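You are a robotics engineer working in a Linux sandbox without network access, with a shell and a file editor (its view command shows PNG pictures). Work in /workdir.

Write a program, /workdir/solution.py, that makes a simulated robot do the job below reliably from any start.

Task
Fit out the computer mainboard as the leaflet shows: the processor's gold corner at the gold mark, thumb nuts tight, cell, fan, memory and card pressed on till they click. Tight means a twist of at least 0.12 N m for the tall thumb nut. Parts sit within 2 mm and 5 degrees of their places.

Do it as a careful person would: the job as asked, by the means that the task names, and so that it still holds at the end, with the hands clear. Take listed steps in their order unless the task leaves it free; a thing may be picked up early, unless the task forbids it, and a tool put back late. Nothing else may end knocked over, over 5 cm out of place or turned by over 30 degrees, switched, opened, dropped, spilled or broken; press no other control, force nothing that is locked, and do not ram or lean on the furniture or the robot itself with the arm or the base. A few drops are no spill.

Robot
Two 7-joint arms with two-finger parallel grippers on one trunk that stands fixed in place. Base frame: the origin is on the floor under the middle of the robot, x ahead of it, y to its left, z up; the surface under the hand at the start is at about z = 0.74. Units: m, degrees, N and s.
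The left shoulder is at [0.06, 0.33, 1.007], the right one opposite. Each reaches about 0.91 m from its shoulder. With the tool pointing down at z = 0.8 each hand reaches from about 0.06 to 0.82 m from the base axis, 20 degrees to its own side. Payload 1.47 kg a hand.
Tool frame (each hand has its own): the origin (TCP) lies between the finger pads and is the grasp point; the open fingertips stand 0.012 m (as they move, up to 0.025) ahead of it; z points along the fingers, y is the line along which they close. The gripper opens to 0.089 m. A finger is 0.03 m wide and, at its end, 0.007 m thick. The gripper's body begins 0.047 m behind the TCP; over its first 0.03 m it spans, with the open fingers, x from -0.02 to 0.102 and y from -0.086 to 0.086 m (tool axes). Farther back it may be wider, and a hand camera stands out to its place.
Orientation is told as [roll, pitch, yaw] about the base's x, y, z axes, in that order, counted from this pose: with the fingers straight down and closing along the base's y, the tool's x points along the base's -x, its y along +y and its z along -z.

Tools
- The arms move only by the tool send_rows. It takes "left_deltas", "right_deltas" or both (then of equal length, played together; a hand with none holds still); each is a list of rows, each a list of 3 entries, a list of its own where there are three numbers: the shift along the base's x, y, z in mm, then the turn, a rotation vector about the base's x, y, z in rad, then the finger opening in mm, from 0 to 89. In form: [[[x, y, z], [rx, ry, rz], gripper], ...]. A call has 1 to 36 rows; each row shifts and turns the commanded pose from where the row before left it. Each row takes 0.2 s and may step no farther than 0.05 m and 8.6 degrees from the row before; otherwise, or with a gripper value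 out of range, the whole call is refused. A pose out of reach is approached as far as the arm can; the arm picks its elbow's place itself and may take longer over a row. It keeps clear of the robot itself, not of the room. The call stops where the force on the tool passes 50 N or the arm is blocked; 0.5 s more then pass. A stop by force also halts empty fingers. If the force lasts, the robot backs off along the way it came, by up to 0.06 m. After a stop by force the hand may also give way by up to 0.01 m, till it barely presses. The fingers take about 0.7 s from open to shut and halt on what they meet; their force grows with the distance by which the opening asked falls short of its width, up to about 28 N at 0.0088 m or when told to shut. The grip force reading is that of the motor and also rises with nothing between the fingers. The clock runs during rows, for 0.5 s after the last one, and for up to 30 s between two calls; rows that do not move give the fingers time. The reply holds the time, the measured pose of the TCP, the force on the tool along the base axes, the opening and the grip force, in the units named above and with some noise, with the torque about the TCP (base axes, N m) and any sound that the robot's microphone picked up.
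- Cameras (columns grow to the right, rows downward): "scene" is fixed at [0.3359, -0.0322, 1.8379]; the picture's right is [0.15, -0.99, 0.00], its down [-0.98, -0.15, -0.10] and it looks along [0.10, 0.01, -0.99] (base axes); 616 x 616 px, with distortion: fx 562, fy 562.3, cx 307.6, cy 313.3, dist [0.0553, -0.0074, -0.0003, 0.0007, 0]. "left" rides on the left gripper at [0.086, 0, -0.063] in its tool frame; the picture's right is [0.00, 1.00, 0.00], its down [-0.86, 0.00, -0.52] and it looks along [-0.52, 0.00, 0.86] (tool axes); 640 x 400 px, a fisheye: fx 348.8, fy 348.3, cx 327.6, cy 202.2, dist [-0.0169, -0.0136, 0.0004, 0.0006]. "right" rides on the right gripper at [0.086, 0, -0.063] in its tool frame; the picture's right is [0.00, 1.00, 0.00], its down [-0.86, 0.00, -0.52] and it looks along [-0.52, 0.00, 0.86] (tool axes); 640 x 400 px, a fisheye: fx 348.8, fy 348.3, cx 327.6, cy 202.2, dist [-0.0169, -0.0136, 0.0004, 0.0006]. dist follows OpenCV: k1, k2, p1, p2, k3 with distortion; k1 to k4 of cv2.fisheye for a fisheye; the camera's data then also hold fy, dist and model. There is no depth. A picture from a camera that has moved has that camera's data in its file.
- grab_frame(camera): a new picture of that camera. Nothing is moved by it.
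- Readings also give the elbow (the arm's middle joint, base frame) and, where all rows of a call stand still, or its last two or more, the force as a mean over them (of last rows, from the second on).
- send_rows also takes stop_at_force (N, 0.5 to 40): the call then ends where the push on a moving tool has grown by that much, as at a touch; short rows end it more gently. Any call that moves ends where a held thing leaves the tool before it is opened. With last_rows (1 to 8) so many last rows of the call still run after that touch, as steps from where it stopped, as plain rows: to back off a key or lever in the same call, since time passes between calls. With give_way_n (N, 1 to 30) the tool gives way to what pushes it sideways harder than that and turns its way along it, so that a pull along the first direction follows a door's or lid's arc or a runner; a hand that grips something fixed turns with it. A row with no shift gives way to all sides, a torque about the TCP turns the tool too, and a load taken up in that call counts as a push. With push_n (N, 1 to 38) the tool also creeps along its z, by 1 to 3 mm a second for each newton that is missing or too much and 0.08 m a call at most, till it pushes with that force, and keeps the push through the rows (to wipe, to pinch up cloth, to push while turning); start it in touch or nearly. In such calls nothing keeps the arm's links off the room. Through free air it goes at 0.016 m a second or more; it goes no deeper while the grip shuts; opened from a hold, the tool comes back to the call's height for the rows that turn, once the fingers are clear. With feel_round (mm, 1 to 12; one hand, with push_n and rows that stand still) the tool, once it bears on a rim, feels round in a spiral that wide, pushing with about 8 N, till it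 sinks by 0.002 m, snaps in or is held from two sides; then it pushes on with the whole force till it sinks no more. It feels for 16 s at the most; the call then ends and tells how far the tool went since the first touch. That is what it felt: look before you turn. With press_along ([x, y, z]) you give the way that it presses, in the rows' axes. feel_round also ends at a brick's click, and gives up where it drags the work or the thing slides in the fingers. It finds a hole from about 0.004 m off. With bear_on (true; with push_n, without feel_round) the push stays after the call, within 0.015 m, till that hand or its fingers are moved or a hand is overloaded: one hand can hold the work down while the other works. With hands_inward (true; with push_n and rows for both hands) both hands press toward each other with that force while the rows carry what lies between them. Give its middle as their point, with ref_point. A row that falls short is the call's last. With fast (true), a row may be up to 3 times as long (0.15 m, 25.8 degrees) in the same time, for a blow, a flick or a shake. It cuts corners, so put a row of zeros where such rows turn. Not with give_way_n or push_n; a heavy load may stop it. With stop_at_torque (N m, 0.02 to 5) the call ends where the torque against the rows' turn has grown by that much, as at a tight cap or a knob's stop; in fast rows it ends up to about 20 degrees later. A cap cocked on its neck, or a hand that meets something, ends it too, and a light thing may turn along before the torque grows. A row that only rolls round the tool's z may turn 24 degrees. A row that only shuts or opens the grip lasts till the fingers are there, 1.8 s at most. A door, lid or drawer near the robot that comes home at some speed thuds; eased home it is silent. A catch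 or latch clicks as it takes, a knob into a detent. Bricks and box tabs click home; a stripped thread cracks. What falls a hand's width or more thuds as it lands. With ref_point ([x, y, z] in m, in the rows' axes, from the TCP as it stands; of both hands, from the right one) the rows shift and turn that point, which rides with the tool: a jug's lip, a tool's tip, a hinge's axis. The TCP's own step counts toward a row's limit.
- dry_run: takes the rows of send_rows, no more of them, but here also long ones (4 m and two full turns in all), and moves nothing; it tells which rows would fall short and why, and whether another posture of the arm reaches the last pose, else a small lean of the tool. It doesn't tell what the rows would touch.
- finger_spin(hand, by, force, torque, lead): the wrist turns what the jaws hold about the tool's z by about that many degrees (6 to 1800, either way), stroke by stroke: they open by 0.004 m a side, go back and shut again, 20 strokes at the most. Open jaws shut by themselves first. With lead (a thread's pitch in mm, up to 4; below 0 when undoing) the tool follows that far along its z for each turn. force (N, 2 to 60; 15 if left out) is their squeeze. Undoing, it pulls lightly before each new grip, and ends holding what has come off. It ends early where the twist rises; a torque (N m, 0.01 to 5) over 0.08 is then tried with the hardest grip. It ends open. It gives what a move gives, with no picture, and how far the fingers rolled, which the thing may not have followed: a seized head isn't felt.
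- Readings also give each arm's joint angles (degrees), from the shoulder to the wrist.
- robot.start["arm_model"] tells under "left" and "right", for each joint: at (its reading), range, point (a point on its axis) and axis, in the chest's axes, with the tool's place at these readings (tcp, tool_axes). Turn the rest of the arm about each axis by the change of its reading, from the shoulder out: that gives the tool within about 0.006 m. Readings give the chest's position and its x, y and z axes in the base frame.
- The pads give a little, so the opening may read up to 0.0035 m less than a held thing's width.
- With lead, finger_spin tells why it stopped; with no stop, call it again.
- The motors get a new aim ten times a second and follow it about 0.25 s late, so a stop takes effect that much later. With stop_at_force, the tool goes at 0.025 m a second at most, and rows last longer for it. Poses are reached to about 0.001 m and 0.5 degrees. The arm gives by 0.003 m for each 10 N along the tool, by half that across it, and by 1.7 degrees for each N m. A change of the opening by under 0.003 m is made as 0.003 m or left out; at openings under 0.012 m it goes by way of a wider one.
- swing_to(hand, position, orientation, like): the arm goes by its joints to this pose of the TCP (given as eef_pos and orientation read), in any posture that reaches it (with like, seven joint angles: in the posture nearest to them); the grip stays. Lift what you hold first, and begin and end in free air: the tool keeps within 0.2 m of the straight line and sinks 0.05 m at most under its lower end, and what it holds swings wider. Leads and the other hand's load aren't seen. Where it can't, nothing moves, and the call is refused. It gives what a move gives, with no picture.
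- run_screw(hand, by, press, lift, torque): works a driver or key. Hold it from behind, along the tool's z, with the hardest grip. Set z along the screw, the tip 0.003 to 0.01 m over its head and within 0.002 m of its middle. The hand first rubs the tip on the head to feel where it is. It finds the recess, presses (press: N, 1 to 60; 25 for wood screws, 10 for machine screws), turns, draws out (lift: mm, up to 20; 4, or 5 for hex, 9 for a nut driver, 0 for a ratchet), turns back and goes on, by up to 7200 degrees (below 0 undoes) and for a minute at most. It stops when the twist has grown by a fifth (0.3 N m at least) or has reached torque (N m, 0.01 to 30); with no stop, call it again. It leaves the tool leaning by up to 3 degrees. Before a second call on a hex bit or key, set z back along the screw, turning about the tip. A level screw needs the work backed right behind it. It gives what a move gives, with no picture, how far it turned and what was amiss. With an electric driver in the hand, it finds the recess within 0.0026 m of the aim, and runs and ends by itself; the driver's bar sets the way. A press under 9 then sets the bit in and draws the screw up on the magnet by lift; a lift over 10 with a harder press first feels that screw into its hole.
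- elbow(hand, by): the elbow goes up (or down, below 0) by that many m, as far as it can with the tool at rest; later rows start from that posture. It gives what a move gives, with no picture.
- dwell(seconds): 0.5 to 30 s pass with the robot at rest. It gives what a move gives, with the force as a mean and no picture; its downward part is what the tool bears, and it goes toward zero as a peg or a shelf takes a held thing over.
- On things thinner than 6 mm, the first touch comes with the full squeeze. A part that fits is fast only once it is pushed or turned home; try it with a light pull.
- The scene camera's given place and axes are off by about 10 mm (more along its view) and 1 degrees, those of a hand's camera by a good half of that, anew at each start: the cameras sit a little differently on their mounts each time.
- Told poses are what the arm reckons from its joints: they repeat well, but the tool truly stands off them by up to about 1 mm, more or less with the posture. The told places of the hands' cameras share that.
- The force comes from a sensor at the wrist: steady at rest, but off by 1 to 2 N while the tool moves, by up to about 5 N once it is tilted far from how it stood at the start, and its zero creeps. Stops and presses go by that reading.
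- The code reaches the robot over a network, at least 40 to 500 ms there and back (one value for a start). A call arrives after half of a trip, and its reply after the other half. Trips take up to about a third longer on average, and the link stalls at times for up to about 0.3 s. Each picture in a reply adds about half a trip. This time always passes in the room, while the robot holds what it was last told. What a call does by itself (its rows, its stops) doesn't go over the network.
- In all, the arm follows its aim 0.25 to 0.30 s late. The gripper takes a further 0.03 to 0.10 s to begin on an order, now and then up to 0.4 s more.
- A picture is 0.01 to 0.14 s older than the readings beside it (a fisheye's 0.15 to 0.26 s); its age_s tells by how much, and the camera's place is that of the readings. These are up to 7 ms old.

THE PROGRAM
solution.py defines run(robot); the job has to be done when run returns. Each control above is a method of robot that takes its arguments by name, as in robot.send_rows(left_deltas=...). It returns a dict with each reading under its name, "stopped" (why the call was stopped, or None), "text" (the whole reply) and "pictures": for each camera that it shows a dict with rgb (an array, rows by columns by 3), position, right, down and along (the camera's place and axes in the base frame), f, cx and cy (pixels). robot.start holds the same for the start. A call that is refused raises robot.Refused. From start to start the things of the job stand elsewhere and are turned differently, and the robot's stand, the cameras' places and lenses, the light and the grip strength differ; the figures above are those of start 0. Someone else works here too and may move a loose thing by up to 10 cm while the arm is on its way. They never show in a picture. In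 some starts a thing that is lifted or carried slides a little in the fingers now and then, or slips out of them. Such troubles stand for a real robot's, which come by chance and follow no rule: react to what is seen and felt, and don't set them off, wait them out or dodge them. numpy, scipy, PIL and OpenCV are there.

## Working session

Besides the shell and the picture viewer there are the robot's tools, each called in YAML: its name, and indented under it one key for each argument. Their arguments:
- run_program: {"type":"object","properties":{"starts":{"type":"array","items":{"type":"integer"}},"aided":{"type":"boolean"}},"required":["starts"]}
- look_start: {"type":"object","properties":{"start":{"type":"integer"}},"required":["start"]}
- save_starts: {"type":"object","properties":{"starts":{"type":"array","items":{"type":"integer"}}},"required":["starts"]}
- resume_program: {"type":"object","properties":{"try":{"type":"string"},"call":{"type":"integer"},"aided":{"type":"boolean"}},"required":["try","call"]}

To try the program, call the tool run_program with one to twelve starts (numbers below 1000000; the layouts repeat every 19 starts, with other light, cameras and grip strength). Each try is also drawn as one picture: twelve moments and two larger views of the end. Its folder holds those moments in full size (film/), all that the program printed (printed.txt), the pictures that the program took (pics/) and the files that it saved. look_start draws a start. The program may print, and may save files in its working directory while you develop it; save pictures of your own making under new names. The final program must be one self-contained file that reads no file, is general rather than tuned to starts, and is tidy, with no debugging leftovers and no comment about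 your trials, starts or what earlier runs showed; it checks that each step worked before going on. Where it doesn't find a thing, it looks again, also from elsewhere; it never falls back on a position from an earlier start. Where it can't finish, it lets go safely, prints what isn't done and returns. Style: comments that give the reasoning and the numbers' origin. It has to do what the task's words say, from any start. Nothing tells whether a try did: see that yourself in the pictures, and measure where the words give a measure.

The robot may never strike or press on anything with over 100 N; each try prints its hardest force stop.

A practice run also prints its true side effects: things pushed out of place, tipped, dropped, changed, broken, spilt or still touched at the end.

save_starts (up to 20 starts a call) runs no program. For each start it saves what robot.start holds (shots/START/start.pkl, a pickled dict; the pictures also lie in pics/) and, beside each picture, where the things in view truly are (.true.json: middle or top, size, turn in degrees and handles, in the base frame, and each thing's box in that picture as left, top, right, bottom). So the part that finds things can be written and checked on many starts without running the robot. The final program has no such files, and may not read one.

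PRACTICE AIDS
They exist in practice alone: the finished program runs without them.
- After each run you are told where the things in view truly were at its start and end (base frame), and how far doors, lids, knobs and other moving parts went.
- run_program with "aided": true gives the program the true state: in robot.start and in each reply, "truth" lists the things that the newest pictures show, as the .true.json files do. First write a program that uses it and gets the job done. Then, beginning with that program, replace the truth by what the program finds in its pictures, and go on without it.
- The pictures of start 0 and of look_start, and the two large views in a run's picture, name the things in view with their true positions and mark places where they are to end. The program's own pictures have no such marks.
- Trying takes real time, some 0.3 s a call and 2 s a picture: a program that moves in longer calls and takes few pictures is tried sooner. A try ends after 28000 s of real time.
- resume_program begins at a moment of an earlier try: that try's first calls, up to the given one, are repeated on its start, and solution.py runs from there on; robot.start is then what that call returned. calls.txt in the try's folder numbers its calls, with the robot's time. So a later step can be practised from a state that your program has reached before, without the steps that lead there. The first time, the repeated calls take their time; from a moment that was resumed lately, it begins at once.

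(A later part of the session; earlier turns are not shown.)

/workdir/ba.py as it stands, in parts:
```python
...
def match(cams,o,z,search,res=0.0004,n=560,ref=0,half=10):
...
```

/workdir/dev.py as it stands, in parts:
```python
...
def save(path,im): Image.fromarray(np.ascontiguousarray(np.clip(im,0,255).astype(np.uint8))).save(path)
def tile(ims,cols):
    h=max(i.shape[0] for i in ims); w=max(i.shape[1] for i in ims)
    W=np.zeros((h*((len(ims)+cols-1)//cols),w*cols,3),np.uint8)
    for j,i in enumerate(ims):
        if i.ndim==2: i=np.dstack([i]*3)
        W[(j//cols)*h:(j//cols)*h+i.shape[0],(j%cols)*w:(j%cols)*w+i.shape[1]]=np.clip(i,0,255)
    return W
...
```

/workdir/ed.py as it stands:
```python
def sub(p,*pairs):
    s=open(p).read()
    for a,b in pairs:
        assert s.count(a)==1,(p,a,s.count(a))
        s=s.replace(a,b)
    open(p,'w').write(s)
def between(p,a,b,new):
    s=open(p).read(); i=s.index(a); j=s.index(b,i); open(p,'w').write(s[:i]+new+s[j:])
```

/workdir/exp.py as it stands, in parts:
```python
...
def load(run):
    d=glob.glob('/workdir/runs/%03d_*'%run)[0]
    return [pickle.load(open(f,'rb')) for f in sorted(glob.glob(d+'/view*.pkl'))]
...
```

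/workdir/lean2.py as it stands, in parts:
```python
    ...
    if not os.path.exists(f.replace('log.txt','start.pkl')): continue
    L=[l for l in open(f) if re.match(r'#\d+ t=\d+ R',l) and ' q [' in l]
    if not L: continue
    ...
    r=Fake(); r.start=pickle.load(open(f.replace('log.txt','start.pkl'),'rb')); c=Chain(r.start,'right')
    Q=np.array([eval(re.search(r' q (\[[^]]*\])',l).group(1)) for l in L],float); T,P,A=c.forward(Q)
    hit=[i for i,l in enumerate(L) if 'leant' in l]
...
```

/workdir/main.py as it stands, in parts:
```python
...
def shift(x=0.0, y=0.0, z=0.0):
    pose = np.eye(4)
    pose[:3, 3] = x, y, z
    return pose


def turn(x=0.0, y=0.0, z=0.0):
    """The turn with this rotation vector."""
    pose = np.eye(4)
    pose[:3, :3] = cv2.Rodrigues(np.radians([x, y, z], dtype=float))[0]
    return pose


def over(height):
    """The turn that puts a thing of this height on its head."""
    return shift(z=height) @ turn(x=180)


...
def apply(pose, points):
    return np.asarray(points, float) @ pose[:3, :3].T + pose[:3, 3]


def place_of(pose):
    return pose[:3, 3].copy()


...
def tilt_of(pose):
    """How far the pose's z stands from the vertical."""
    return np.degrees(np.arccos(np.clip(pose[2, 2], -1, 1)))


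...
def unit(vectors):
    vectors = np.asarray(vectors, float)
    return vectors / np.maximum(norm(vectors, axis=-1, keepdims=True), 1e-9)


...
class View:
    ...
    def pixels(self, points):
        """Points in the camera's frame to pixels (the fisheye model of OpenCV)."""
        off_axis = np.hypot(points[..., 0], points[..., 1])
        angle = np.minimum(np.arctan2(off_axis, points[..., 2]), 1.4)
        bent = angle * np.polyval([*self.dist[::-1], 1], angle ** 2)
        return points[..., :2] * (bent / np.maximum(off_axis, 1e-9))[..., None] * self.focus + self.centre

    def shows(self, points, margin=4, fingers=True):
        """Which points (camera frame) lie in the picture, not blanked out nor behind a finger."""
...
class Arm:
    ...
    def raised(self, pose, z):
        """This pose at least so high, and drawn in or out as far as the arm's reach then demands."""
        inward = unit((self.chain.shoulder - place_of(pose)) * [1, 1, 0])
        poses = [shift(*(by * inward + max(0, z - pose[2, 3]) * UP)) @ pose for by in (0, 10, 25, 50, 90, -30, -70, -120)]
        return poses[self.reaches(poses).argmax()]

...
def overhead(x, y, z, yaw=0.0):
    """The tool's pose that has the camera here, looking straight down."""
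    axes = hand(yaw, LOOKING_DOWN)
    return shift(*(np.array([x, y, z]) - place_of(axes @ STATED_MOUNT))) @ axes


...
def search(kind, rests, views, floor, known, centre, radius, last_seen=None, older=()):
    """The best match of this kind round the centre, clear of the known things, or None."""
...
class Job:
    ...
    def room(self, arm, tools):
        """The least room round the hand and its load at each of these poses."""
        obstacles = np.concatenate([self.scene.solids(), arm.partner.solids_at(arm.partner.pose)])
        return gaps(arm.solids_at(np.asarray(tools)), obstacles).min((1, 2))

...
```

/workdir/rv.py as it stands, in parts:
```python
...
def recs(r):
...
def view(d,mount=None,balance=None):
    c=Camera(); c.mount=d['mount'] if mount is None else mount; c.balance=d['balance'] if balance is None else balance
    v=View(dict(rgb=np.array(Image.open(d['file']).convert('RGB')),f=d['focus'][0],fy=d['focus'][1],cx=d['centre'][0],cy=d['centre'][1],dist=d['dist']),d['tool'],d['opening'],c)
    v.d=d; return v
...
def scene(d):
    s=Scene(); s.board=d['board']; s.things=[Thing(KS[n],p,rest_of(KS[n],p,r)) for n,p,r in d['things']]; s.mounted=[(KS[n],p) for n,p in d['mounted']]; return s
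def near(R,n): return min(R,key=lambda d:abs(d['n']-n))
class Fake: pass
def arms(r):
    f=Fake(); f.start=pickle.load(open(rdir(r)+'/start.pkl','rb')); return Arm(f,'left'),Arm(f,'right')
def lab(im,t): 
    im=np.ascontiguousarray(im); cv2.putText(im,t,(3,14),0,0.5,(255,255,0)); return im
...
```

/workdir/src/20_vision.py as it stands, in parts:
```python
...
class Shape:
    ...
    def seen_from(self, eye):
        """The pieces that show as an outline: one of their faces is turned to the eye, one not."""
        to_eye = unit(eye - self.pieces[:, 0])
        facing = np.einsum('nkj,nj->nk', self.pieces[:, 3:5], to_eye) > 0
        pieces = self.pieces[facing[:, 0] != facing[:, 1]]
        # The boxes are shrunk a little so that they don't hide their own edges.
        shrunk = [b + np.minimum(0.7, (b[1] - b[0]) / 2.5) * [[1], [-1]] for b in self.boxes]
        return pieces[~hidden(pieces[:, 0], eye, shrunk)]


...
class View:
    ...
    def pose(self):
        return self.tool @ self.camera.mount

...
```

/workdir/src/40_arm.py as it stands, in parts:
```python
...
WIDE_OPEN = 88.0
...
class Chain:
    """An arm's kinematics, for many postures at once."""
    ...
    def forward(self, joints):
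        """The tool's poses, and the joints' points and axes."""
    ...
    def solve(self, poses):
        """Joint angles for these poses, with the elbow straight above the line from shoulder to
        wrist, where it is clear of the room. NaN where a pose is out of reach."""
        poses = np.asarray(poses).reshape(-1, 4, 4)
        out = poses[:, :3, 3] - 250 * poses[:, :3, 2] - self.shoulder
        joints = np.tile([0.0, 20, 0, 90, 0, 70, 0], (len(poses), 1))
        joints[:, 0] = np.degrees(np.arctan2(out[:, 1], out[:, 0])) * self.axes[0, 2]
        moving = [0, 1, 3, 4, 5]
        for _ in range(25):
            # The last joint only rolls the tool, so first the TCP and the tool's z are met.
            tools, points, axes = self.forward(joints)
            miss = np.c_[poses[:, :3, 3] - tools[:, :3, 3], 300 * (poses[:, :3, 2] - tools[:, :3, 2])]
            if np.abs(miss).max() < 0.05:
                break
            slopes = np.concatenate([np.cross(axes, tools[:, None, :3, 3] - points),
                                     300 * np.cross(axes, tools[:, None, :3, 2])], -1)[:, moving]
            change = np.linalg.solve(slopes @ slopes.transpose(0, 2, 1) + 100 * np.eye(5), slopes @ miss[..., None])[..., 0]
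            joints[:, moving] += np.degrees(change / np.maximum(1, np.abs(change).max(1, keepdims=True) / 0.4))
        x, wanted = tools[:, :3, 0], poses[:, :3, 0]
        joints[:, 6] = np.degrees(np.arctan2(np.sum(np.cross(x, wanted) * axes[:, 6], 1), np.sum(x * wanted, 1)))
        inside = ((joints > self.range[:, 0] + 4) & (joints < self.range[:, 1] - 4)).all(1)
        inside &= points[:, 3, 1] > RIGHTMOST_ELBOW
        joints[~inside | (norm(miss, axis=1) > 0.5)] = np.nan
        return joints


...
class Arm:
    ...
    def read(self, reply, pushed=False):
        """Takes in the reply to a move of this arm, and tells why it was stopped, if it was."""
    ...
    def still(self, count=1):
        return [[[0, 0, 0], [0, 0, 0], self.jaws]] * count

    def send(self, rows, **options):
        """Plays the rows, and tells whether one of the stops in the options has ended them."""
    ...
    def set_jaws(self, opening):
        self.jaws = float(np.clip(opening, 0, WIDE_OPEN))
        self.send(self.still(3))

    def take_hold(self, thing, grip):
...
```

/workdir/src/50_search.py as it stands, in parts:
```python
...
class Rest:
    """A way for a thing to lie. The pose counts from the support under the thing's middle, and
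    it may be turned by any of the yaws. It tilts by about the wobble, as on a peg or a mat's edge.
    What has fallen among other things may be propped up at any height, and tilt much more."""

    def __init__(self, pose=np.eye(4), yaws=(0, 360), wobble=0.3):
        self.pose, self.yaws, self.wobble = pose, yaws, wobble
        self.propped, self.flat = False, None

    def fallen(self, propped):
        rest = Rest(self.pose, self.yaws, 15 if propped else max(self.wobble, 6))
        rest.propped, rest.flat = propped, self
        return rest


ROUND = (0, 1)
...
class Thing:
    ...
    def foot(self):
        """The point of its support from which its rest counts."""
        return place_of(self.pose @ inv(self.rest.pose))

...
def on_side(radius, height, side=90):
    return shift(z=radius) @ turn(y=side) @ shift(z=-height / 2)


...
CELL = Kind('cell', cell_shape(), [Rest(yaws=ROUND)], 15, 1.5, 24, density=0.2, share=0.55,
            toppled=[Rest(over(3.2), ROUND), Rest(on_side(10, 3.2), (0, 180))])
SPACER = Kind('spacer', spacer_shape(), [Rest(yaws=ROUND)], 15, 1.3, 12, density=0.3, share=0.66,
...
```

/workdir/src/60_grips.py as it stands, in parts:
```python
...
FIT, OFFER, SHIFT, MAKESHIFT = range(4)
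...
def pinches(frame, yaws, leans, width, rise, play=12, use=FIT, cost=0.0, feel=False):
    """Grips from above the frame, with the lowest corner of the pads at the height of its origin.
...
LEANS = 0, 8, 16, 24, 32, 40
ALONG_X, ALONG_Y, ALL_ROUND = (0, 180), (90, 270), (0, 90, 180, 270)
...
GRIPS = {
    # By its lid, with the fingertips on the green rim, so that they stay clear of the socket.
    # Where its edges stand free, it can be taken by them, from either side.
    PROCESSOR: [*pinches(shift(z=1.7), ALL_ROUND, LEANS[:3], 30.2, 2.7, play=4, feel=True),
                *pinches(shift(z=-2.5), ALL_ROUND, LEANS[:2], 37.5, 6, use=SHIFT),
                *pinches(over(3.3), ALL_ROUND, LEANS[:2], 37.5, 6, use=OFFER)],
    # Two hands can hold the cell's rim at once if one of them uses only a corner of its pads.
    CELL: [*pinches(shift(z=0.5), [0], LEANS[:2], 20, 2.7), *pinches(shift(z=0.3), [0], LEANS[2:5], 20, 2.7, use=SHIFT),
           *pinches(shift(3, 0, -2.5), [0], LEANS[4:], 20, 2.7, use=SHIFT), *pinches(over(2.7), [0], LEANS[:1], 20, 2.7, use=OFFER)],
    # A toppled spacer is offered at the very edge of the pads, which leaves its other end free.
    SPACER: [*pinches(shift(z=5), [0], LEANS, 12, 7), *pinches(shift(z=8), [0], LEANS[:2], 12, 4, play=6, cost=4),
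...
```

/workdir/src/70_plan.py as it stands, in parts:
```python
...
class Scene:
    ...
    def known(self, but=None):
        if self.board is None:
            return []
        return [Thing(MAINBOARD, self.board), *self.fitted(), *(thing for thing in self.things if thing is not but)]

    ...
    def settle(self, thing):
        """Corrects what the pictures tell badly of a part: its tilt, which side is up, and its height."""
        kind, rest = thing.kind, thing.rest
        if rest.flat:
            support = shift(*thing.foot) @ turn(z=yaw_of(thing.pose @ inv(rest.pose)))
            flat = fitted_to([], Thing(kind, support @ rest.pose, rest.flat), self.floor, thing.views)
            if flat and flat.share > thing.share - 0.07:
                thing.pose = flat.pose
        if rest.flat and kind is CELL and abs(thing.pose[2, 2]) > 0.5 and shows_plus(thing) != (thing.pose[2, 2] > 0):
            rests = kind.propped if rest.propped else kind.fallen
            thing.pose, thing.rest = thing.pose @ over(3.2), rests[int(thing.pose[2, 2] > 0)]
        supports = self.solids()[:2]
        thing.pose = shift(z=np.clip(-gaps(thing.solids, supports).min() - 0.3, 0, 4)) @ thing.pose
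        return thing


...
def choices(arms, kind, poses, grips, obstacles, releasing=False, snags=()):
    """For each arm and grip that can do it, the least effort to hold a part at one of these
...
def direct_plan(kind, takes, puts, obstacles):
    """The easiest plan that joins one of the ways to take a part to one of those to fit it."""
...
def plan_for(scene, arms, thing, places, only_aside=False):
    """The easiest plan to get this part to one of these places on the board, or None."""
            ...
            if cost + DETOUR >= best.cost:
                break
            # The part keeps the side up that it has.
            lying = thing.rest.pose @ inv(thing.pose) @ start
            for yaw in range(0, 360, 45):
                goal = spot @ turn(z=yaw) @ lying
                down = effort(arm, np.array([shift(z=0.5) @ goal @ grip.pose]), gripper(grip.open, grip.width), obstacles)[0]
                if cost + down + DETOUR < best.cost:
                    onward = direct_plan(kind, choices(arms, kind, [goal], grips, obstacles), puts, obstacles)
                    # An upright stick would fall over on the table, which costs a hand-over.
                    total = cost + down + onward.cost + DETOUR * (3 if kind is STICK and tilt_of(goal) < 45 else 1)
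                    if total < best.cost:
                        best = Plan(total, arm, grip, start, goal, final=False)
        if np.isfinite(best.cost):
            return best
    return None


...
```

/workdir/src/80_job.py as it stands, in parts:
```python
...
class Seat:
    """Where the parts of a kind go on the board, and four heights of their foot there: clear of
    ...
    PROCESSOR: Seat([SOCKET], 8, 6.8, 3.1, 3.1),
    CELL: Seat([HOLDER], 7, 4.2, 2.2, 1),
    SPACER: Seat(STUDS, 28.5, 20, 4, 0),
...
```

```bash
cd /workdir; cp -r src src_026; python3 - <<'E'
from ed import *
sub('src/40_arm.py',
("""        \"\"\"Joint angles for these poses, with the elbow straight above the line from shoulder to
        wrist, where it is clear of the room. NaN where a pose is out of reach.\"\"\"
""","""        \"\"\"Joint angles for these poses, with the elbow up, where it is clear of the room. NaN
        where a pose is out of reach.\"\"\"
"""),
("""        joints = np.tile([0.0, 20, 0, 90, 0, 70, 0], (len(poses), 1))
        joints[:, 0] = np.degrees(np.arctan2(out[:, 1], out[:, 0])) * self.axes[0, 2]
""","""        bearing = np.degrees(np.arctan2(out[:, 1], out[:, 0]))
        # With the wrist high and near, the elbow is behind the shoulder, and turning the arm inward
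        # would swing it out against the wall. So there the upper arm's roll does the turning.
        folded = np.clip((400 - norm(out - 300 * UP, axis=1)) / 50, 0, 1)
        joints = np.tile([0.0, 20, 0, 90, 0, 70, 0], (len(poses), 1))
        joints[:, 2] = folded * (bearing - 10 * np.sign(self.shoulder[1]))
        joints[:, 0] = bearing - joints[:, 2]
"""))
E
cat > lean3.py <<'E'
from rv import *
import re
out=[]
for f in sorted(glob.glob('runs/02[46]*/log.txt')):
  for nm in ('right','left'):
    L=[l for l in open(f) if re.match(r'#\d+ t=\d+ '+nm[0].upper(),l) and ' q [' in l]
    r=Fake(); r.start=pickle.load(open(f.replace('log.txt','start.pkl'),'rb')); c=Chain(r.start,nm)
    Q=np.array([eval(re.search(r' q (\[[^]]*\])',l).group(1)) for l in L],float); T,P,A=c.forward(Q)
    N=c.solve(T); sw=[i for i,l in enumerate(L) if ' swing ' in l and i]
    def flank(q):
        _,P,A=c.forward(q); return -(np.abs(P[:,3,1])+120*np.abs(A[:,3,1])), P[:,3,0]
    worst=[]
    for i in sw:
        if np.isnan(N[i]).any(): continue
        j=max([k for k in sw if k<i],default=0)
        first=N[i-1] if not np.isnan(N[i-1]).any() and not np.isnan(N[j]).any() and abs(N[j,2])>1 else Q[i-1]
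        v,x=flank(np.linspace(first,N[i],15)); v=np.where(x<60,v,0)
        worst.append((v.min(),first.round().tolist(),N[i].round().tolist()))
    tw=np.abs(N[:,2])>1
    low=tw&(T[:,2,3]<900)
    print(f.split('/')[1],nm,'unsolved',np.isnan(N[:,0]).sum(),'of',len(N),'twisted',tw.sum(),'low',low.sum(),'q2 untwisted min %.0f'%np.nanmin(N[~tw,1]),'twisted max %.0f'%np.nanmax(N[tw,1]),'%.0f'%min(worst)[0],min(worst)[1:] if nm=='right' else '')
E
python3 lean3.py
```

```text
024_start100 right unsolved 0 of 376 twisted 62 low 11 q2 untwisted min -8 twisted max -19 -458 ([34.0, -3.0, -8.0, 144.0, -53.0, 17.0, 74.0], [-13.0, -43.0, 12.0, 150.0, 9.0, 73.0, -7.0])
024_start100 left unsolved 2 of 674 twisted 97 low 78 q2 untwisted min -41 twisted max -10 -540 
024_start101 right unsolved 0 of 538 twisted 74 low 15 q2 untwisted min -10 twisted max -17 -455 ([-13.0, -43.0, 12.0, 150.0, 9.0, 73.0, -7.0], [34.0, -8.0, 0.0, 149.0, -54.0, 21.0, 83.0])
024_start101 left unsolved 2 of 653 twisted 27 low 13 q2 untwisted min -41 twisted max -9 -539 
024_start104 right unsolved 0 of 383 twisted 116 low 40 q2 untwisted min -11 twisted max -8 -466 ([33.0, -9.0, -12.0, 148.0, 66.0, 44.0, -37.0], [-13.0, -43.0, 12.0, 150.0, 9.0, 73.0, -7.0])
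024_start104 left unsolved 8 of 825 twisted 51 low 15 q2 untwisted min -41 twisted max -5 -549 
024_start105 right unsolved 0 of 396 twisted 48 low 9 q2 untwisted min -10 twisted max -15 -460 ([-13.0, -43.0, 12.0, 150.0, 9.0, 73.0, -7.0], [46.0, -10.0, 0.0, 150.0, -53.0, 28.0, 91.0])
024_start105 left unsolved 2 of 566 twisted 21 low 6 q2 untwisted min -41 twisted max -15 -540 
024_start108 right unsolved 0 of 473 twisted 92 low 22 q2 untwisted min -11 twisted max -17 -453 ([-13.0, -43.0, 12.0, 150.0, 9.0, 73.0, -7.0], [21.0, -11.0, 0.0, 147.0, 65.0, 47.0, -28.0])
024_start108 left unsolved 4 of 793 twisted 43 low 20 q2 untwisted min -41 twisted max -9 -572 
024_start109 right unsolved 0 of 445 twisted 102 low 24 q2 untwisted min -11 twisted max -8 -455 ([26.0, -6.0, -4.0, 143.0, 60.0, 44.0, 66.0], [-13.0, -43.0, 12.0, 150.0, 9.0, 73.0, -7.0])
024_start109 left unsolved 4 of 960 twisted 114 low 21 q2 untwisted min -41 twisted max -9 -549 
024_start110 right unsolved 0 of 590 twisted 76 low 19 q2 untwisted min -9 twisted max -19 -453 ([-13.0, -43.0, 12.0, 150.0, 9.0, 73.0, -7.0], [23.0, -9.0, 0.0, 141.0, 52.0, 45.0, 77.0])
024_start110 left unsolved 2 of 575 twisted 29 low 12 q2 untwisted min -41 twisted max -16 -572 
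024_start111 right unsolved 0 of 2038 twisted 500 low 157 q2 untwisted min -10 twisted max -8 -454 ([17.0, 1.0, -9.0, 143.0, -40.0, 6.0, 47.0], [-13.0, -43.0, 12.0, 150.0, 9.0, 72.0, -7.0])
024_start111 left unsolved 14 of 2940 twisted 218 low 77 q2 untwisted min -41 twisted max -10 -631 
024_start112 right unsolved 0 of 441 twisted 80 low 12 q2 untwisted min -10 twisted max -8 -461 ([-13.0, -43.0, 11.0, 150.0, 8.0, 73.0, -6.0], [47.0, -10.0, 0.0, 150.0, -53.0, 28.0, 91.0])
024_start112 left unsolved 4 of 656 twisted 32 low 9 q2 untwisted min -41 twisted max -11 -549 
024_start113 right unsolved 0 of 723 twisted 130 low 13 q2 untwisted min -11 twisted max -13 -461 ([-13.0, -43.0, 12.0, 150.0, 9.0, 73.0, -7.0], [49.0, -10.0, 0.0, 150.0, -52.0, 29.0, 93.0])
024_start113 left unsolved 4 of 1366 twisted 33 low 12 q2 untwisted min -41 twisted max -12 -550 
024_start96 right unsolved 0 of 624 twisted 132 low 32 q2 untwisted min -12 twisted max -8 -453 ([-13.0, -43.0, 12.0, 150.0, 8.0, 73.0, -6.0], [24.0, -9.0, 0.0, 141.0, 52.0, 44.0, 76.0])
024_start96 left unsolved 8 of 942 twisted 75 low 42 q2 untwisted min -41 twisted max -11 -616 
024_start97 right unsolved 0 of 571 twisted 144 low 37 q2 untwisted min -11 twisted max -19 -460 ([-13.0, -43.0, 12.0, 150.0, 9.0, 73.0, -7.0], [47.0, -10.0, 0.0, 150.0, -52.0, 28.0, 91.0])
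024_start97 left unsolved 4 of 880 twisted 60 low 13 q2 untwisted min -41 twisted max -14 -539 
026_start191 right unsolved 0 of 439 twisted 28 low 3 q2 untwisted min -13 twisted max -27 -453 ([-13.0, -42.0, 12.0, 150.0, 8.0, 73.0, -6.0], [25.0, -9.0, 0.0, 140.0, 45.0, 44.0, 83.0])
026_start191 left unsolved 2 of 358 twisted 13 low 1 q2 untwisted min -41 twisted max -36 -534 
026_start195 right unsolved 0 of 553 twisted 25 low 1 q2 untwisted min -9 twisted max -27 -453 ([-13.0, -43.0, 12.0, 150.0, 9.0, 73.0, -7.0], [23.0, -9.0, 0.0, 141.0, 52.0, 45.0, 76.0])
026_start195 left unsolved 2 of 373 twisted 25 low 16 q2 untwisted min -41 twisted max -10 -534 
026_start196 right unsolved 2 of 274 twisted 26 low 4 q2 untwisted min -9 twisted max -17 -455 ([26.0, -6.0, -4.0, 143.0, 60.0, 43.0, 66.0], [-13.0, -43.0, 12.0, 150.0, 9.0, 73.0, -7.0])
026_start196 left unsolved 2 of 535 twisted 9 low 4 q2 untwisted min -41 twisted max -16 -540 
026_start199 right unsolved 0 of 348 twisted 42 low 6 q2 untwisted min -10 twisted max -19 -460 ([-13.0, -43.0, 12.0, 150.0, 9.0, 73.0, -7.0], [47.0, -10.0, 0.0, 150.0, -52.0, 28.0, 91.0])
026_start199 left unsolved 2 of 541 twisted 16 low 5 q2 untwisted min -41 twisted max -14 -538 
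026_start200 right unsolved 0 of 288 twisted 30 low 2 q2 untwisted min -10 twisted max -28 -459 ([-13.0, -42.0, 12.0, 150.0, 8.0, 73.0, -6.0], [47.0, -10.0, 0.0, 150.0, -53.0, 28.0, 92.0])
026_start200 left unsolved 2 of 671 twisted 12 low 2 q2 untwisted min -41 twisted max -35 -539 
026_start204 right unsolved 0 of 252 twisted 28 low 4 q2 untwisted min -8 twisted max -14 -453 ([-13.0, -43.0, 12.0, 150.0, 9.0, 73.0, -7.0], [29.0, -8.0, 0.0, 137.0, 32.0, 44.0, 96.0])
026_start204 left unsolved 2 of 541 twisted 19 low 0 q2 untwisted min -41 twisted max -9 -539 
026_start205 right unsolved 0 of 581 twisted 30 low 5 q2 untwisted min -9 twisted max -27 -452 ([-13.0, -43.0, 12.0, 150.0, 9.0, 73.0, -7.0], [21.0, -9.0, 0.0, 142.0, 58.0, 47.0, 69.0])
026_start205 left unsolved 2 of 318 twisted 10 low 2 q2 untwisted min -41 twisted max -15 -534 
026_start206 right unsolved 0 of 67 twisted 36 low 12 q2 untwisted min -1 twisted max -8 -448 ([38.0, 6.0, 1.0, 136.0, 0.0, 38.0, 40.0], [-13.0, -43.0, 12.0, 150.0, 9.0, 73.0, -7.0])
026_start206 left unsolved 6 of 117 twisted 24 low 10 q2 untwisted min -41 twisted max -11 -549 
026_start207 right unsolved 0 of 350 twisted 26 low 6 q2 untwisted min -8 twisted max -12 -455 ([26.0, -6.0, -4.0, 143.0, 61.0, 44.0, 66.0], [-13.0, -43.0, 12.0, 150.0, 9.0, 73.0, -7.0])
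026_start207 left unsolved 2 of 485 twisted 7 low 4 q2 untwisted min -41 twisted max -13 -538 
026_start208 right unsolved 0 of 29 twisted 10 low 1 q2 untwisted min -1 twisted max -27 -444 ([-13.0, -43.0, 12.0, 150.0, 9.0, 73.0, -7.0], [5.0, 22.0, 0.0, 112.0, -10.0, 15.0, 15.0])
026_start208 left unsolved 2 of 167 twisted 32 low 25 q2 untwisted min -41 twisted max -7 -539 
```

```bash
cd /workdir; ls shots | tr '\n' ' '; cat > lean4.py <<'E'
from rv import *
import json
rows=[]
for d in sorted(glob.glob('shots/*'),key=lambda d:(int(d.split('/')[1])%19,int(d.split('/')[1]))):
    n=int(d.split('/')[1]); r=Fake(); r.start=pickle.load(open(d+'/start.pkl','rb')); a=Arm(r,'right'); c=a.chain
    tj=json.load(open(glob.glob(d+'/pics/*scene.true.json')[0])); 
    th=tj if isinstance(tj,list) else tj.get('things',tj)
    b=[t for t in th if 'board' in t['name']]
    by=1000*(b[0].get('centre') or b[0].get('top'))[1] if b else np.nan
    g=a.raised(overhead(560,-10,1080),0); last=c.solve(g)[0]
    _,P,A=c.forward(np.linspace(a.joints,last,20)); fl=P[:,3,1]-120*np.abs(A[:,3,1])
    print(n,n%19,'board y %.0f'%by,a.joints.round(),place_of(a.pose).round(),'flank start %.0f min %.0f'%(fl[0],fl.min()),'margin %.0f'%(fl.min()-(by-585)),last.round())
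E
python3 lean4.py
```

```text
0 1 10 11 12 13 14 15 16 17 18 2 3 4 5 6 7 8 9 0 0 board y 21 [ 106.  -31.  -86.  110.  -32.   75. -150.] [ 541. -285.  988.] flank start -555 min -555 margin 9 [ 40.   2.   0. 121. -33.  37.  63.]
1 1 board y -35 [  82.  -10.  -67.  118.  -10.   66. -161.] [ 504. -241.  982.] flank start -481 min -481 margin 139 [ 40.   2.   0. 121. -33.  37.  63.]
2 2 board y 25 [  83.  -21.  -51.  122.  -17.   72. -141.] [ 436. -156. 1010.] flank start -503 min -503 margin 57 [ 40.   2.   0. 121. -33.  37.  63.]
3 3 board y 9 [  86.  -21.  -52.  114.  -17.   79. -140.] [ 438. -150. 1055.] flank start -499 min -499 margin 77 [ 40.   2.   0. 121. -33.  37.  63.]
4 4 board y 15 [  66.  -34.  -39.  128.  -21.   80. -144.] [ 399. -235. 1040.] flank start -558 min -558 margin 12 [ 40.   2.   0. 121. -33.  37.  63.]
5 5 board y 95 [  27.   -2.    5.  107.    0.   75. -148.] [ 456.  -81. 1042.] flank start -410 min -410 margin 80 [ 40.   2.   0. 121. -33.  37.  63.]
6 6 board y 101 [  50.  -16.  -24.  123.   -7.   72. -151.] [ 430. -170. 1020.] flank start -476 min -476 margin 8 [ 40.   2.   0. 121. -33.  37.  63.]
7 7 board y 3 [  81.  -32.  -48.  123.  -23.   80. -138.] [ 419. -198. 1041.] flank start -546 min -546 margin 36 [ 40.   2.   0. 121. -33.  37.  63.]
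8 8 board y 71 [  42.   -8.  -13.  117.   -2.   71. -150.] [ 446. -124. 1017.] flank start -437 min -437 margin 77 [ 40.   2.   0. 121. -33.  37.  63.]
9 9 board y 104 [  35.  -10.    4.  111.    1.   79. -141.] [ 388.  -56. 1070.] flank start -420 min -420 margin 61 [ 40.   2.   0. 121. -33.  37.  63.]
10 10 board y 55 [  83.  -21.  -50.  118.  -16.   77. -141.] [ 435. -157. 1039.] flank start -504 min -504 margin 26 [ 40.   2.   0. 121. -33.  37.  63.]
11 11 board y 15 [  59.  -25.  -21.  119.   -9.   84. -139.] [ 366. -139. 1090.] flank start -497 min -497 margin 73 [ 40.   2.   0. 121. -33.  37.  63.]
12 12 board y 5 [  79.  -34.  -48.  128.  -25.   78. -138.] [ 411. -212. 1022.] flank start -559 min -559 margin 21 [ 40.   2.   0. 121. -33.  37.  63.]
13 13 board y 20 [  82.  -27.  -51.  126.  -22.   73. -139.] [ 425. -182. 1007.] flank start -532 min -532 margin 33 [ 40.   2.   0. 121. -33.  37.  63.]
14 14 board y 108 [  30.   -4.    0.  110.    0.   75. -149.] [ 453.  -98. 1040.] flank start -418 min -418 margin 59 [ 40.   2.   0. 121. -33.  37.  63.]
15 15 board y -34 [  83.  -22.  -52.  124.  -18.   71. -140.] [ 433. -163. 1004.] flank start -511 min -511 margin 108 [ 40.   2.   0. 121. -33.  37.  63.]
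16 16 board y 5 [  80.  -34.  -47.  125.  -25.   81. -138.] [ 412. -211. 1037.] flank start -556 min -556 margin 24 [ 40.   2.   0. 121. -33.  37.  63.]
17 17 board y 52 [  83.  -18.  -50.  116.  -14.   77. -142.] [ 440. -144. 1044.] flank start -489 min -489 margin 44 [ 40.   2.   0. 121. -33.  37.  63.]
18 18 board y 56 [  42.   -7.  -13.  120.   -2.   67. -150.] [ 446. -122.  993.] flank start -433 min -433 margin 96 [ 40.   2.   0. 121. -33.  37.  63.]
```

```bash
cd /workdir; cat > tc.py <<'E'
from rv import *
ims=[]
for r,ns in (('26_208',None),('26_206',None),('24_97',None),('24_100',None)):
    R=recs(r); k=0
    for d in R:
        T=[t for t in d['truth'] or [] if t['name']=='coin cell']
        if not T or (T[0].get('tilt') or 0)<20 or (T[0].get('tilt') or 0)>160: continue
        c=np.multiply(T[0]['centre'],1000); v=view(d); rel=apply(inv(v.pose),c)
        if norm(rel)>290 or not v.shows(rel[None],20)[0] or 'cell' in str(d['loads']): continue
        px=v.pixels(rel); h=int(22*350/norm(rel))
        im=cv2.warpAffine(v.raw,np.array([[1,0,h-px[0]],[0,1,h-px[1]]]),(2*h,2*h)); im=cv2.resize(im,(150,150),interpolation=cv2.INTER_CUBIC)
        ims.append(lab(im,'%s %d %d'%(r[3:],d['n'],T[0]['tilt']))); print(r,d['n'],d['stack'][-3:],c.round(1),T[0].get('tilt'),T[0].get('yaw'),'%.0f'%norm(rel)); k+=1
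        if k==16: break
save('v/tc.png',tile(ims,8)); print(T)
E
python3 tc.py
```

```text
26_208 140 ['seek'] [552. 340. 752.] 41 -91.0 235
26_208 143 ['seek'] [552. 340. 752.] 41 -91.0 234
26_208 146 ['attempt', 'nudge', 'examine'] [552. 340. 752.] 41 -91.0 162
26_208 148 ['attempt', 'nudge', 'examine'] [552. 340. 752.] 41 -91.0 139
26_208 156 ['seek'] [552. 340. 752.] 41 -91.0 241
26_208 159 ['seek'] [552. 340. 752.] 41 -91.0 238
26_208 162 ['attempt', 'nudge', 'examine'] [552. 340. 752.] 41 -91.0 176
26_208 164 ['attempt', 'nudge', 'examine'] [552. 340. 752.] 41 -91.0 139
26_208 167 ['seek'] [552. 340. 752.] 41 -91.0 234
26_208 170 ['seek'] [552. 340. 752.] 41 -91.0 254
26_208 173 ['attempt', 'nudge', 'examine'] [552. 340. 752.] 41 -91.0 168
26_208 175 ['attempt', 'nudge', 'examine'] [552. 340. 752.] 41 -91.0 146
26_208 183 ['seek'] [552. 340. 752.] 41 -91.0 240
26_208 186 ['seek'] [552. 340. 752.] 41 -91.0 239
26_208 189 ['attempt', 'nudge', 'examine'] [552. 340. 752.] 41 -91.0 164
26_208 191 ['attempt', 'nudge', 'examine'] [552. 340. 752.] 41 -91.0 149
26_206 152 ['attempt', 'choose', 'survey'] [465. 322. 754.] 75 -94.0 245
26_206 155 ['attempt', 'choose', 'survey'] [465. 322. 754.] 75 -94.0 276
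26_206 186 ['attempt', 'choose', 'survey'] [465. 322. 754.] 75 -94.0 273
26_206 192 ['attempt', 'choose', 'survey'] [465. 322. 754.] 75 -94.0 243
26_206 226 ['attempt', 'choose', 'survey'] [465. 322. 754.] 75 -94.0 261
26_206 229 ['attempt', 'choose', 'survey'] [465. 322. 754.] 75 -94.0 251
24_97 192 ['seek'] [606. 306. 754.] 90 2.0 228
24_97 195 ['seek'] [606. 306. 754.] 90 2.0 234
24_97 212 ['attempt', 'pick_up', 'examine'] [606. 306. 754.] 90 2.0 278
24_97 332 ['attempt', 'choose', 'survey'] [606. 306. 754.] 90 2.0 248
24_97 335 ['attempt', 'choose', 'survey'] [606. 306. 754.] 90 2.0 276
24_97 398 ['attempt', 'pick_up', 'examine'] [606. 306. 754.] 90 2.0 288
24_97 400 ['attempt', 'pick_up', 'examine'] [606. 306. 754.] 90 2.0 250
24_97 447 ['attempt', 'pick_up', 'examine'] [606. 306. 754.] 90 2.0 161
24_97 449 ['attempt', 'pick_up', 'examine'] [606. 306. 754.] 90 2.0 151
24_97 495 ['attempt', 'pick_up', 'examine'] [606. 306. 754.] 90 2.0 281
24_97 497 ['attempt', 'pick_up', 'examine'] [606. 306. 754.] 90 2.0 248
24_97 542 ['attempt', 'choose', 'survey'] [606. 306. 754.] 90 2.0 276
24_97 702 ['attempt', 'pick_up', 'examine'] [606. 306. 754.] 90 2.0 227
24_97 807 ['attempt', 'pick_up', 'examine'] [606. 306. 754.] 90 2.0 252
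24_97 809 ['attempt', 'pick_up', 'examine'] [606. 306. 754.] 90 2.0 208
24_97 880 ['attempt', 'pick_up', 'examine'] [607. 306. 754.] 90 1.0 257
24_100 144 ['seek', 'find_on_board', 'look_over_board'] [644. 203. 747.] 32 -146.0 278
24_100 153 ['choose', 'find_on_board', 'look_over_board'] [644. 203. 747.] 32 -146.0 277
24_100 172 ['attempt', 'choose', 'survey'] [644. 203. 747.] 32 -146.0 277
24_100 203 ['choose', 'find_on_board', 'look_over_board'] [644. 203. 747.] 32 -146.0 277
24_100 212 ['choose', 'find_on_board', 'look_over_board'] [644. 203. 747.] 32 -146.0 277
24_100 223 ['look_over_board'] [644. 203. 747.] 32 -146.0 278
24_100 243 ['attempt', 'insert'] [644. 203. 747.] 32 -146.0 190
24_100 246 ['attempt', 'insert'] [644. 203. 747.] 32 -146.0 175
24_100 254 ['attempt', 'shows_at_home'] [644. 203. 747.] 32 -146.0 185
24_100 282 ['attempt', 'pick_up', 'examine'] [644. 203. 747.] 32 -146.0 201
24_100 284 ['attempt', 'pick_up', 'examine'] [644. 203. 747.] 32 -146.0 210
24_100 307 ['attempt', 'pick_up', 'examine'] [644. 203. 747.] 31 -146.0 283
24_100 332 ['look_over_board'] [644. 204. 746.] 30 -146.0 278
24_100 353 ['attempt', 'insert'] [644. 204. 746.] 30 -146.0 209
24_100 356 ['attempt', 'insert'] [644. 204. 746.] 30 -146.0 195
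24_100 363 ['attempt', 'shows_at_home'] [644. 204. 746.] 29 -146.0 213
[{'name': 'coin cell', 'centre': [0.644, 0.204, 0.746], 'size': [0.02, 0.02, 0.003], 'yaw': -146.0, 'tilt': 29, 'foot_top_z': [0.738, 0.755]}]
```

View /workdir/v/tc.png

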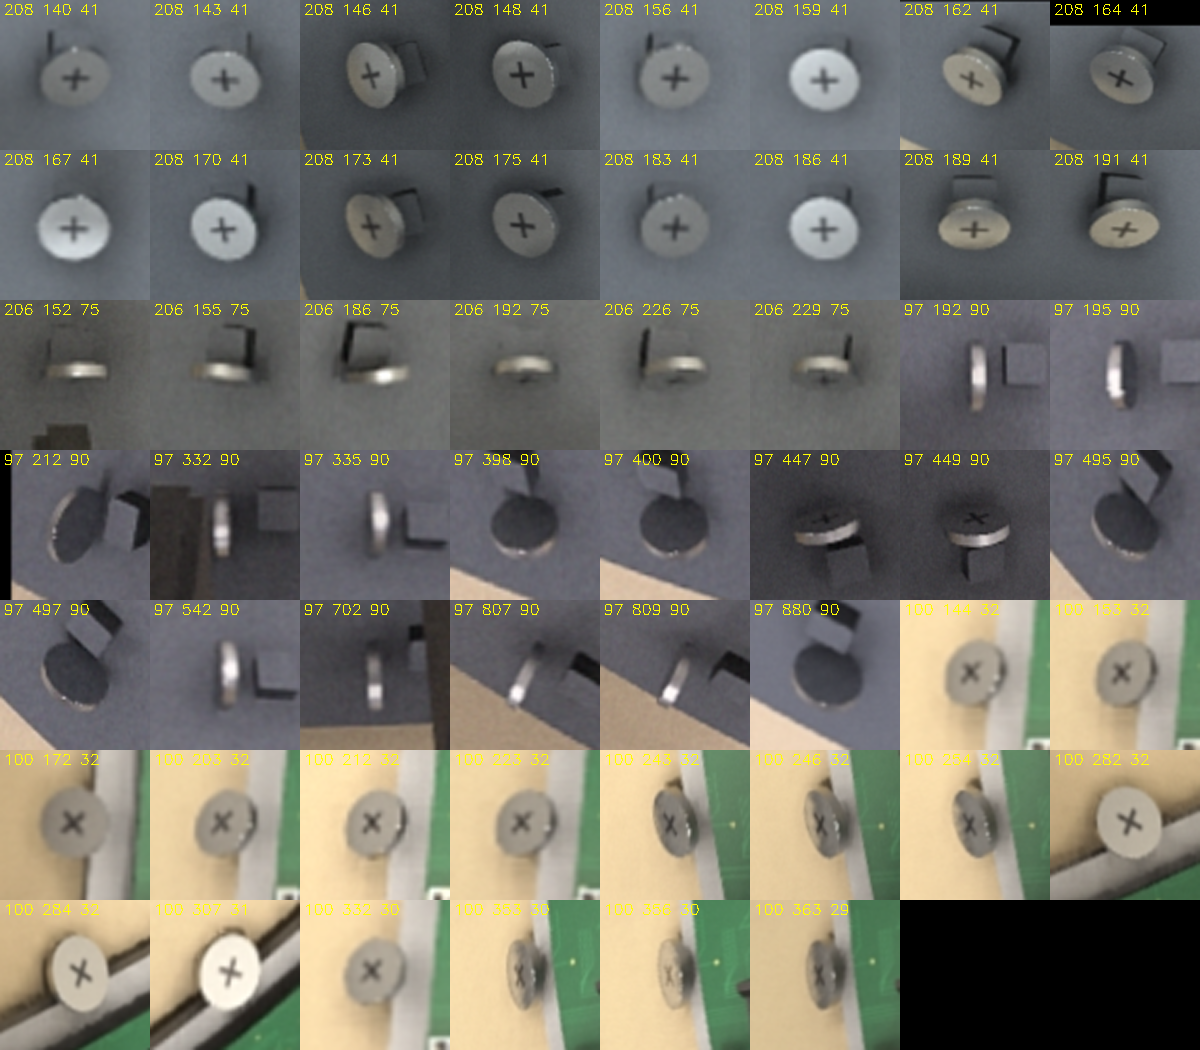

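```bash
cd /workdir; cat e1.py; for k in cell stick card nut; do :; done; (for k in cell "memory stick" card; do python3 e1.py "$k" | tail -3; done > /tmp/e1_before_a.txt 2>&1 &  for k in "thumb nut" spacer processor "heat sink" fan; do python3 e1.py "$k" | tail -3; done > /tmp/e1_before_b.txt 2>&1; wait); cat /tmp/e1_before_*.txt | cut -c1-400
```

```text
"""offline: all examine pairs of a kind"""
from rv import *
NAMES={'processor':'processor','cell':'coin cell','spacer':'nylon spacer','heat sink':'finned heat sink','thumb nut':'tall thumb nut','fan':'square fan','memory stick':'memory stick','card':'network card'}
def cases(kind,runs):
    for r in runs:
        R=recs(r); ex=[d for d in R if d['stack'] and d['stack'][-1]=='examine']
        L=open(rdir(r)+'/log.txt').read().split('\n'); plans=[]; cur=None
        for l in L:
            if l.startswith('@ PLAN'): cur=l
            if l.startswith('#') and ' pic ' in l: plans.append((int(l[1:].split()[0]),cur))
        plans=dict(plans)
        for a,b in zip(ex[::2],ex[1::2]):
            l=plans[a['n']]
            if not l.startswith('@ PLAN '+kind): continue
            mid=np.array(l.split('[')[1].split(']')[0].split(),float); sc=scene(a)
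            t=min(sc.things,key=lambda t:norm(t.middle-mid))
            T=[np.multiply(u['centre'],1000) for u in b['truth'] if u['name']==NAMES[kind]]
            if not T: continue
            yield r,a['n'],[view(a),view(b)],sc,t,np.array(T)
RUNS=['21_4']+['22_%d'%s for s in (0,2,3,7,8,11,12,13)]
if __name__=='__main__':
    kind=sys.argv[1]; ims=[]; E=[]; t0=time.time()
    for r,n,V,sc,t,T in cases(kind,RUNS):
        if norm(T-t.middle,axis=1).min()>12: continue
        s=search(t.kind,t.kind.rests,V,sc.floor,sc.known(but=t),t.foot,CLOSE_BY,t)
        if s is None: print(r,n,'none'); continue
        e=T[norm(T-s.middle,axis=1).argmin()]-s.middle; E.append((norm(e),s.share))
        if norm(e)>2.5:
            print(r,n,e.round(1),'%.2f'%s.share); ims+=[draw(v,[(s.kind.shape,s.pose)],crop=25,size=260,label='%s %d'%(r,n)) for v in V]
    E=np.array(E); print(len(E),'median',np.median(E,0),'>2.5:',(E[:,0]>2.5).sum(),'min share',np.sort(E[:,1])[:6],'%.0fs'%(time.time()-t0))
    if ims: save('v/e1.png',tile(ims[:24],6))
9 median [0.66 1.  ] >2.5: 0 min share [0.98 1.   1.   1.   1.   1.  ] 2s
16 median [0.81 0.67] >2.5: 0 min share [0.46 0.51 0.55 0.64 0.65 0.66] 12s
7 median [0.84 0.78] >2.5: 0 min share [0.71 0.73 0.77 0.78 0.79 0.81] 9s
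22_3 633 [ 0.6  2.8 -3.5] 0.87
22_8 358 [ 1.4 -1.   3. ] 0.88
62 median [0.93 0.71] >2.5: 3 min share [0.56 0.57 0.58 0.58 0.58 0.58] 45s
36 median [0.54 0.92] >2.5: 0 min share [0.88 0.88 0.89 0.89 0.89 0.89] 7s
9 median [0.65 0.84] >2.5: 0 min share [0.82 0.82 0.82 0.83 0.84 0.84] 5s
10 median [0.9 0.8] >2.5: 0 min share [0.75 0.76 0.79 0.79 0.79 0.8 ] 8s
8 median [0.88 0.96] >2.5: 0 min share [0.93 0.93 0.94 0.96 0.96 0.97] 2s
```

```bash
cd /workdir; python3 - <<'E'
from ed import *
sub('src/20_vision.py',
("""        \"\"\"The pieces that show as an outline: one of their faces is turned to the eye, one not.\"\"\"
        to_eye = unit(eye - self.pieces[:, 0])
        facing = np.einsum('nkj,nj->nk', self.pieces[:, 3:5], to_eye) > 0
        pieces = self.pieces[facing[:, 0] != facing[:, 1]]
""","""        \"\"\"The pieces that show as an outline: one of their faces is turned to the eye, one not.
        A flat mark that is seen nearly edge-on is left out, as it would match any line.\"\"\"
        first, second = np.einsum('nkj,nj->kn', self.pieces[:, 3:5], unit(eye - self.pieces[:, 0]))
        pieces = self.pieces[np.where(self.pieces[:, 4].any(-1), (first > 0) != (second > 0), first > 0.15)]
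"""))
sub('src/50_search.py',
("""    What has fallen among other things may be propped up at any height, and tilt much more.\"\"\"

    def __init__(self, pose=np.eye(4), yaws=(0, 360), wobble=0.3):
        self.pose, self.yaws, self.wobble = pose, yaws, wobble
""","""    What has fallen among other things may be propped up at any height, and tilt much more.
    A thing that is leaning falls flat once it is put down in the open.\"\"\"

    def __init__(self, pose=np.eye(4), yaws=(0, 360), wobble=0.3, leaning=False):
        self.pose, self.yaws, self.wobble, self.leaning = pose, yaws, wobble, leaning
"""),
("max(self.wobble, 6))","max(self.wobble, 6), self.leaning)"),
("toppled=[Rest(over(3.2), ROUND), Rest(on_side(10, 3.2), (0, 180))])",
 "toppled=[Rest(over(3.2), ROUND), *(Rest(on_side(z, 3.2, slant), wobble=12, leaning=True) for z, slant in ((7.6, 40), (10, 72)))])"))
sub('src/60_grips.py',
("""    # Two hands can hold the cell's rim at once if one of them uses only a corner of its pads.
    CELL: [*pinches(shift(z=0.5), [0], LEANS[:2], 20, 2.7), *pinches(shift(z=0.3), [0], LEANS[2:5], 20, 2.7, use=SHIFT),
           *pinches(shift(3, 0, -2.5), [0], LEANS[4:], 20, 2.7, use=SHIFT), *pinches(over(2.7), [0], LEANS[:1], 20, 2.7, use=OFFER)],
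""","""    # The cell shoots out of the fingers unless they reach down to its foot. Two hands can hold its
    # rim at once if one of them uses only a corner of its pads. A leaning cell is taken across.
    CELL: [*pinches(shift(z=0.7), [0], LEANS[:2], 20, 2.7, feel=True), *pinches(shift(z=0.3), [0], LEANS[2:5], 20, 2.7, use=SHIFT, feel=True),
           *pinches(shift(3, 0, -2.5), [0], LEANS[4:], 20, 2.7, use=SHIFT), *pinches(over(2.7), [0], LEANS[:1], 20, 2.7, use=OFFER),
           *(grip for slant in range(30, 91, 15) for grip in pinches(shift(z=1.6) @ turn(y=-slant) @ shift(z=-3.5), ALONG_X, [0], 20, 5, use=SHIFT))],
"""))
sub('src/70_plan.py',
("if rest.flat and kind is CELL and abs(thing.pose[2, 2]) > 0.5 and shows_plus","if rest.flat and kind is CELL and not rest.leaning and shows_plus"),
("""                    onward = direct_plan(kind, choices(arms, kind, [goal], grips, obstacles), puts, obstacles)
""","""                    at_rest = spot if thing.rest.leaning else goal
                    onward = direct_plan(kind, choices(arms, kind, [at_rest], grips, obstacles), puts, obstacles)
"""))
sub('src/80_job.py',("CELL: Seat([HOLDER], 7, 4.2, 2.2, 1)","CELL: Seat([HOLDER], 8, 6, 2.2, 1)"))
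sub('src/40_arm.py',("""        self.jaws = float(np.clip(opening, 0, WIDE_OPEN))
        self.send(self.still(3))
""","""        self.jaws = float(np.clip(opening, 0, WIDE_OPEN))
        self.read(self.robot.send_rows(**{f'{self.name}_deltas': self.still(3)}))
"""))
E
cat > tc2.py <<'E'
from rv import *
def truth(d):
    t=[t for t in d['truth'] if t['name']=='coin cell'][0]; return np.multiply(t['centre'],1000),t['tilt']
for r,ns in (('26_208',(140,143)),('26_208',(156,159)),('26_208',(167,170)),('26_208',(183,186)),('26_208',(146,148)),('26_208',(162,164)),('26_208',(189,191)),('26_206',(152,155)),('26_206',(186,192)),('26_206',(226,229)),('24_97',(192,195)),('24_97',(332,335)),('24_97',(398,400)),('24_97',(447,449)),('24_100',(144,153,172)),('24_100',(282,284))):
    R=recs(r); ds=[near(R,n) for n in ns]; V=[view(d) for d in ds]; sc=scene(ds[0]); c,tilt=truth(ds[0]); sc.things=[t for t in sc.things if t.kind is not CELL]
    out=[]
    for rad in (12,60,260):
        t0=time.time(); s=search(CELL,CELL.fallen,V,sc.floor,sc.known(),c+(4,3,0),rad)
        if s: sc.settle(s)
        out.append('none' if s is None else '%s sh %.2f ev %.0f tilt %.0f r%d'%((s.middle-c).round(0),s.share,s.evidence,tilt_of(s.pose),CELL.fallen.index(s.rest))); out[-1]+=' %.0fs'%(time.time()-t0)
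        if rad==60 and s and norm(s.middle-c)<6:
            p=plan_for(sc,arms(r),s,np.array([shift(*HOLDER,2.2)])); pl='NOPLAN' if p is None else 'g%d %s final %s cost %.1f tool tilt %.0f'%(GRIPS[CELL].index(p.grip),'FOSM'[p.grip.use],p.final,p.cost,tilt_of(p.start@p.grip.pose)); out.append(pl)
    print(r,ns,tilt,' | '.join(out),flush=True)
E
python3 tc2.py
```

```text
26_208 (140, 143) 41 [ 0.  0. -0.] sh 0.90 ev 27 tilt 41 r2 1s | [ 0.  0. -0.] sh 0.90 ev 27 tilt 41 r2 1s | g6 F final True cost 16.9 tool tilt 131 | [0. 0. 0.] sh 0.90 ev 28 tilt 41 r2 4s
26_208 (156, 159) 41 [-0.  0.  0.] sh 0.93 ev 29 tilt 43 r2 1s | [-0.  0.  0.] sh 0.94 ev 29 tilt 42 r2 1s | g42 S final False cost 22.7 tool tilt 177 | [-0.  0.  0.] sh 0.94 ev 29 tilt 42 r2 3s
26_208 (167, 170) 41 [-0.  1. -0.] sh 0.99 ev 32 tilt 42 r2 1s | [-0.  1.  0.] sh 1.00 ev 32 tilt 42 r2 1s | g42 S final False cost 30.1 tool tilt 176 | [-0.  1. -0.] sh 0.99 ev 32 tilt 41 r2 3s
26_208 (183, 186) 41 [-0.  0.  0.] sh 0.98 ev 31 tilt 41 r2 1s | [0. 0. 0.] sh 0.97 ev 31 tilt 41 r2 1s | g6 F final True cost 15.2 tool tilt 131 | [0. 0. 0.] sh 0.97 ev 31 tilt 41 r2 3s
26_208 (146, 148) 41 [0. 1. 1.] sh 1.00 ev 32 tilt 41 r2 1s | [0. 1. 1.] sh 1.00 ev 32 tilt 41 r2 1s | g6 F final True cost 15.5 tool tilt 131 | [-2.  1.  4.] sh 0.67 ev 16 tilt 35 r2 3s
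26_208 (162, 164) 41 [ 1.  1. -1.] sh 0.77 ev 21 tilt 32 r2 1s | [ 1.  1. -1.] sh 0.77 ev 21 tilt 32 r2 1s | g6 F final True cost 16.3 tool tilt 140 | [ 1.  1. -1.] sh 0.79 ev 22 tilt 32 r2 3s
26_208 (189, 191) 41 [ 1.  1. -1.] sh 0.78 ev 22 tilt 32 r2 1s | [0. 1. 0.] sh 0.79 ev 22 tilt 41 r2 1s | g6 F final True cost 16.8 tool tilt 131 | [ 1.  1. -1.] sh 0.81 ev 23 tilt 32 r2 3s
26_206 (152, 155) 75 [-0. -1. -2.] sh 0.70 ev 18 tilt 85 r3 1s | [1. 1. 8.] sh 0.67 ev 16 tilt 85 r3 1s | none 5s
26_206 (186, 192) 75 [3. 3. 4.] sh 0.51 ev 9 tilt 75 r3 1s | [1. 4. 7.] sh 0.67 ev 16 tilt 82 r3 1s | [ -2. -64.  -0.] sh 0.57 ev 12 tilt 42 r2 5s
26_206 (226, 229) 75 [1. 0. 3.] sh 0.61 ev 13 tilt 66 r3 1s | [-1.  3.  4.] sh 0.63 ev 14 tilt 53 r2 1s | g48 S final False cost 27.2 tool tilt 173 | none 4s
24_97 (192, 195) 90 [0. 1. 0.] sh 0.70 ev 18 tilt 70 r3 1s | [0. 2. 0.] sh 0.71 ev 18 tilt 79 r3 2s | g78 S final False cost 26.8 tool tilt 169 | [0. 1. 0.] sh 0.69 ev 17 tilt 70 r3 3s
24_97 (332, 335) 90 [ 0. -1. -1.] sh 0.86 ev 13 tilt 79 r3 1s | [-0. -1. -1.] sh 0.88 ev 13 tilt 78 r3 1s | g60 S final False cost 27.3 tool tilt 177 | [-0. -1. -1.] sh 0.88 ev 13 tilt 79 r3 3s
24_97 (398, 400) 90 [1. 2. 0.] sh 0.85 ev 19 tilt 74 r3 1s | [ 3.  2. -3.] sh 0.86 ev 21 tilt 38 r2 1s | g12 S final False cost 34.4 tool tilt 174 | [ 2.  3. -3.] sh 0.86 ev 20 tilt 38 r2 3s
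24_97 (447, 449) 90 [ 2. -2. -4.] sh 0.57 ev 11 tilt 40 r2 1s | [ 1. -1. -2.] sh 0.57 ev 12 tilt 38 r2 2s | g12 S final False cost 36.3 tool tilt 174 | [ 2. -3. -4.] sh 0.58 ev 12 tilt 41 r2 4s
24_100 (144, 153, 172) 32 [1. 3. 3.] sh 0.98 ev 19 tilt 67 r3 1s | [ 2.  2. -2.] sh 0.72 ev 14 tilt 39 r2 1s | g40 M final False cost 32.8 tool tilt 174 | [ -14. -238.    5.] sh 0.81 ev 28 tilt 62 r3 5s
24_100 (282, 284) 32 [-2.  9.  2.] sh 0.65 ev 6 tilt 77 r3 1s | none 1s | [-120.   82.    7.] sh 0.55 ev 5 tilt 71 r3 2s
```

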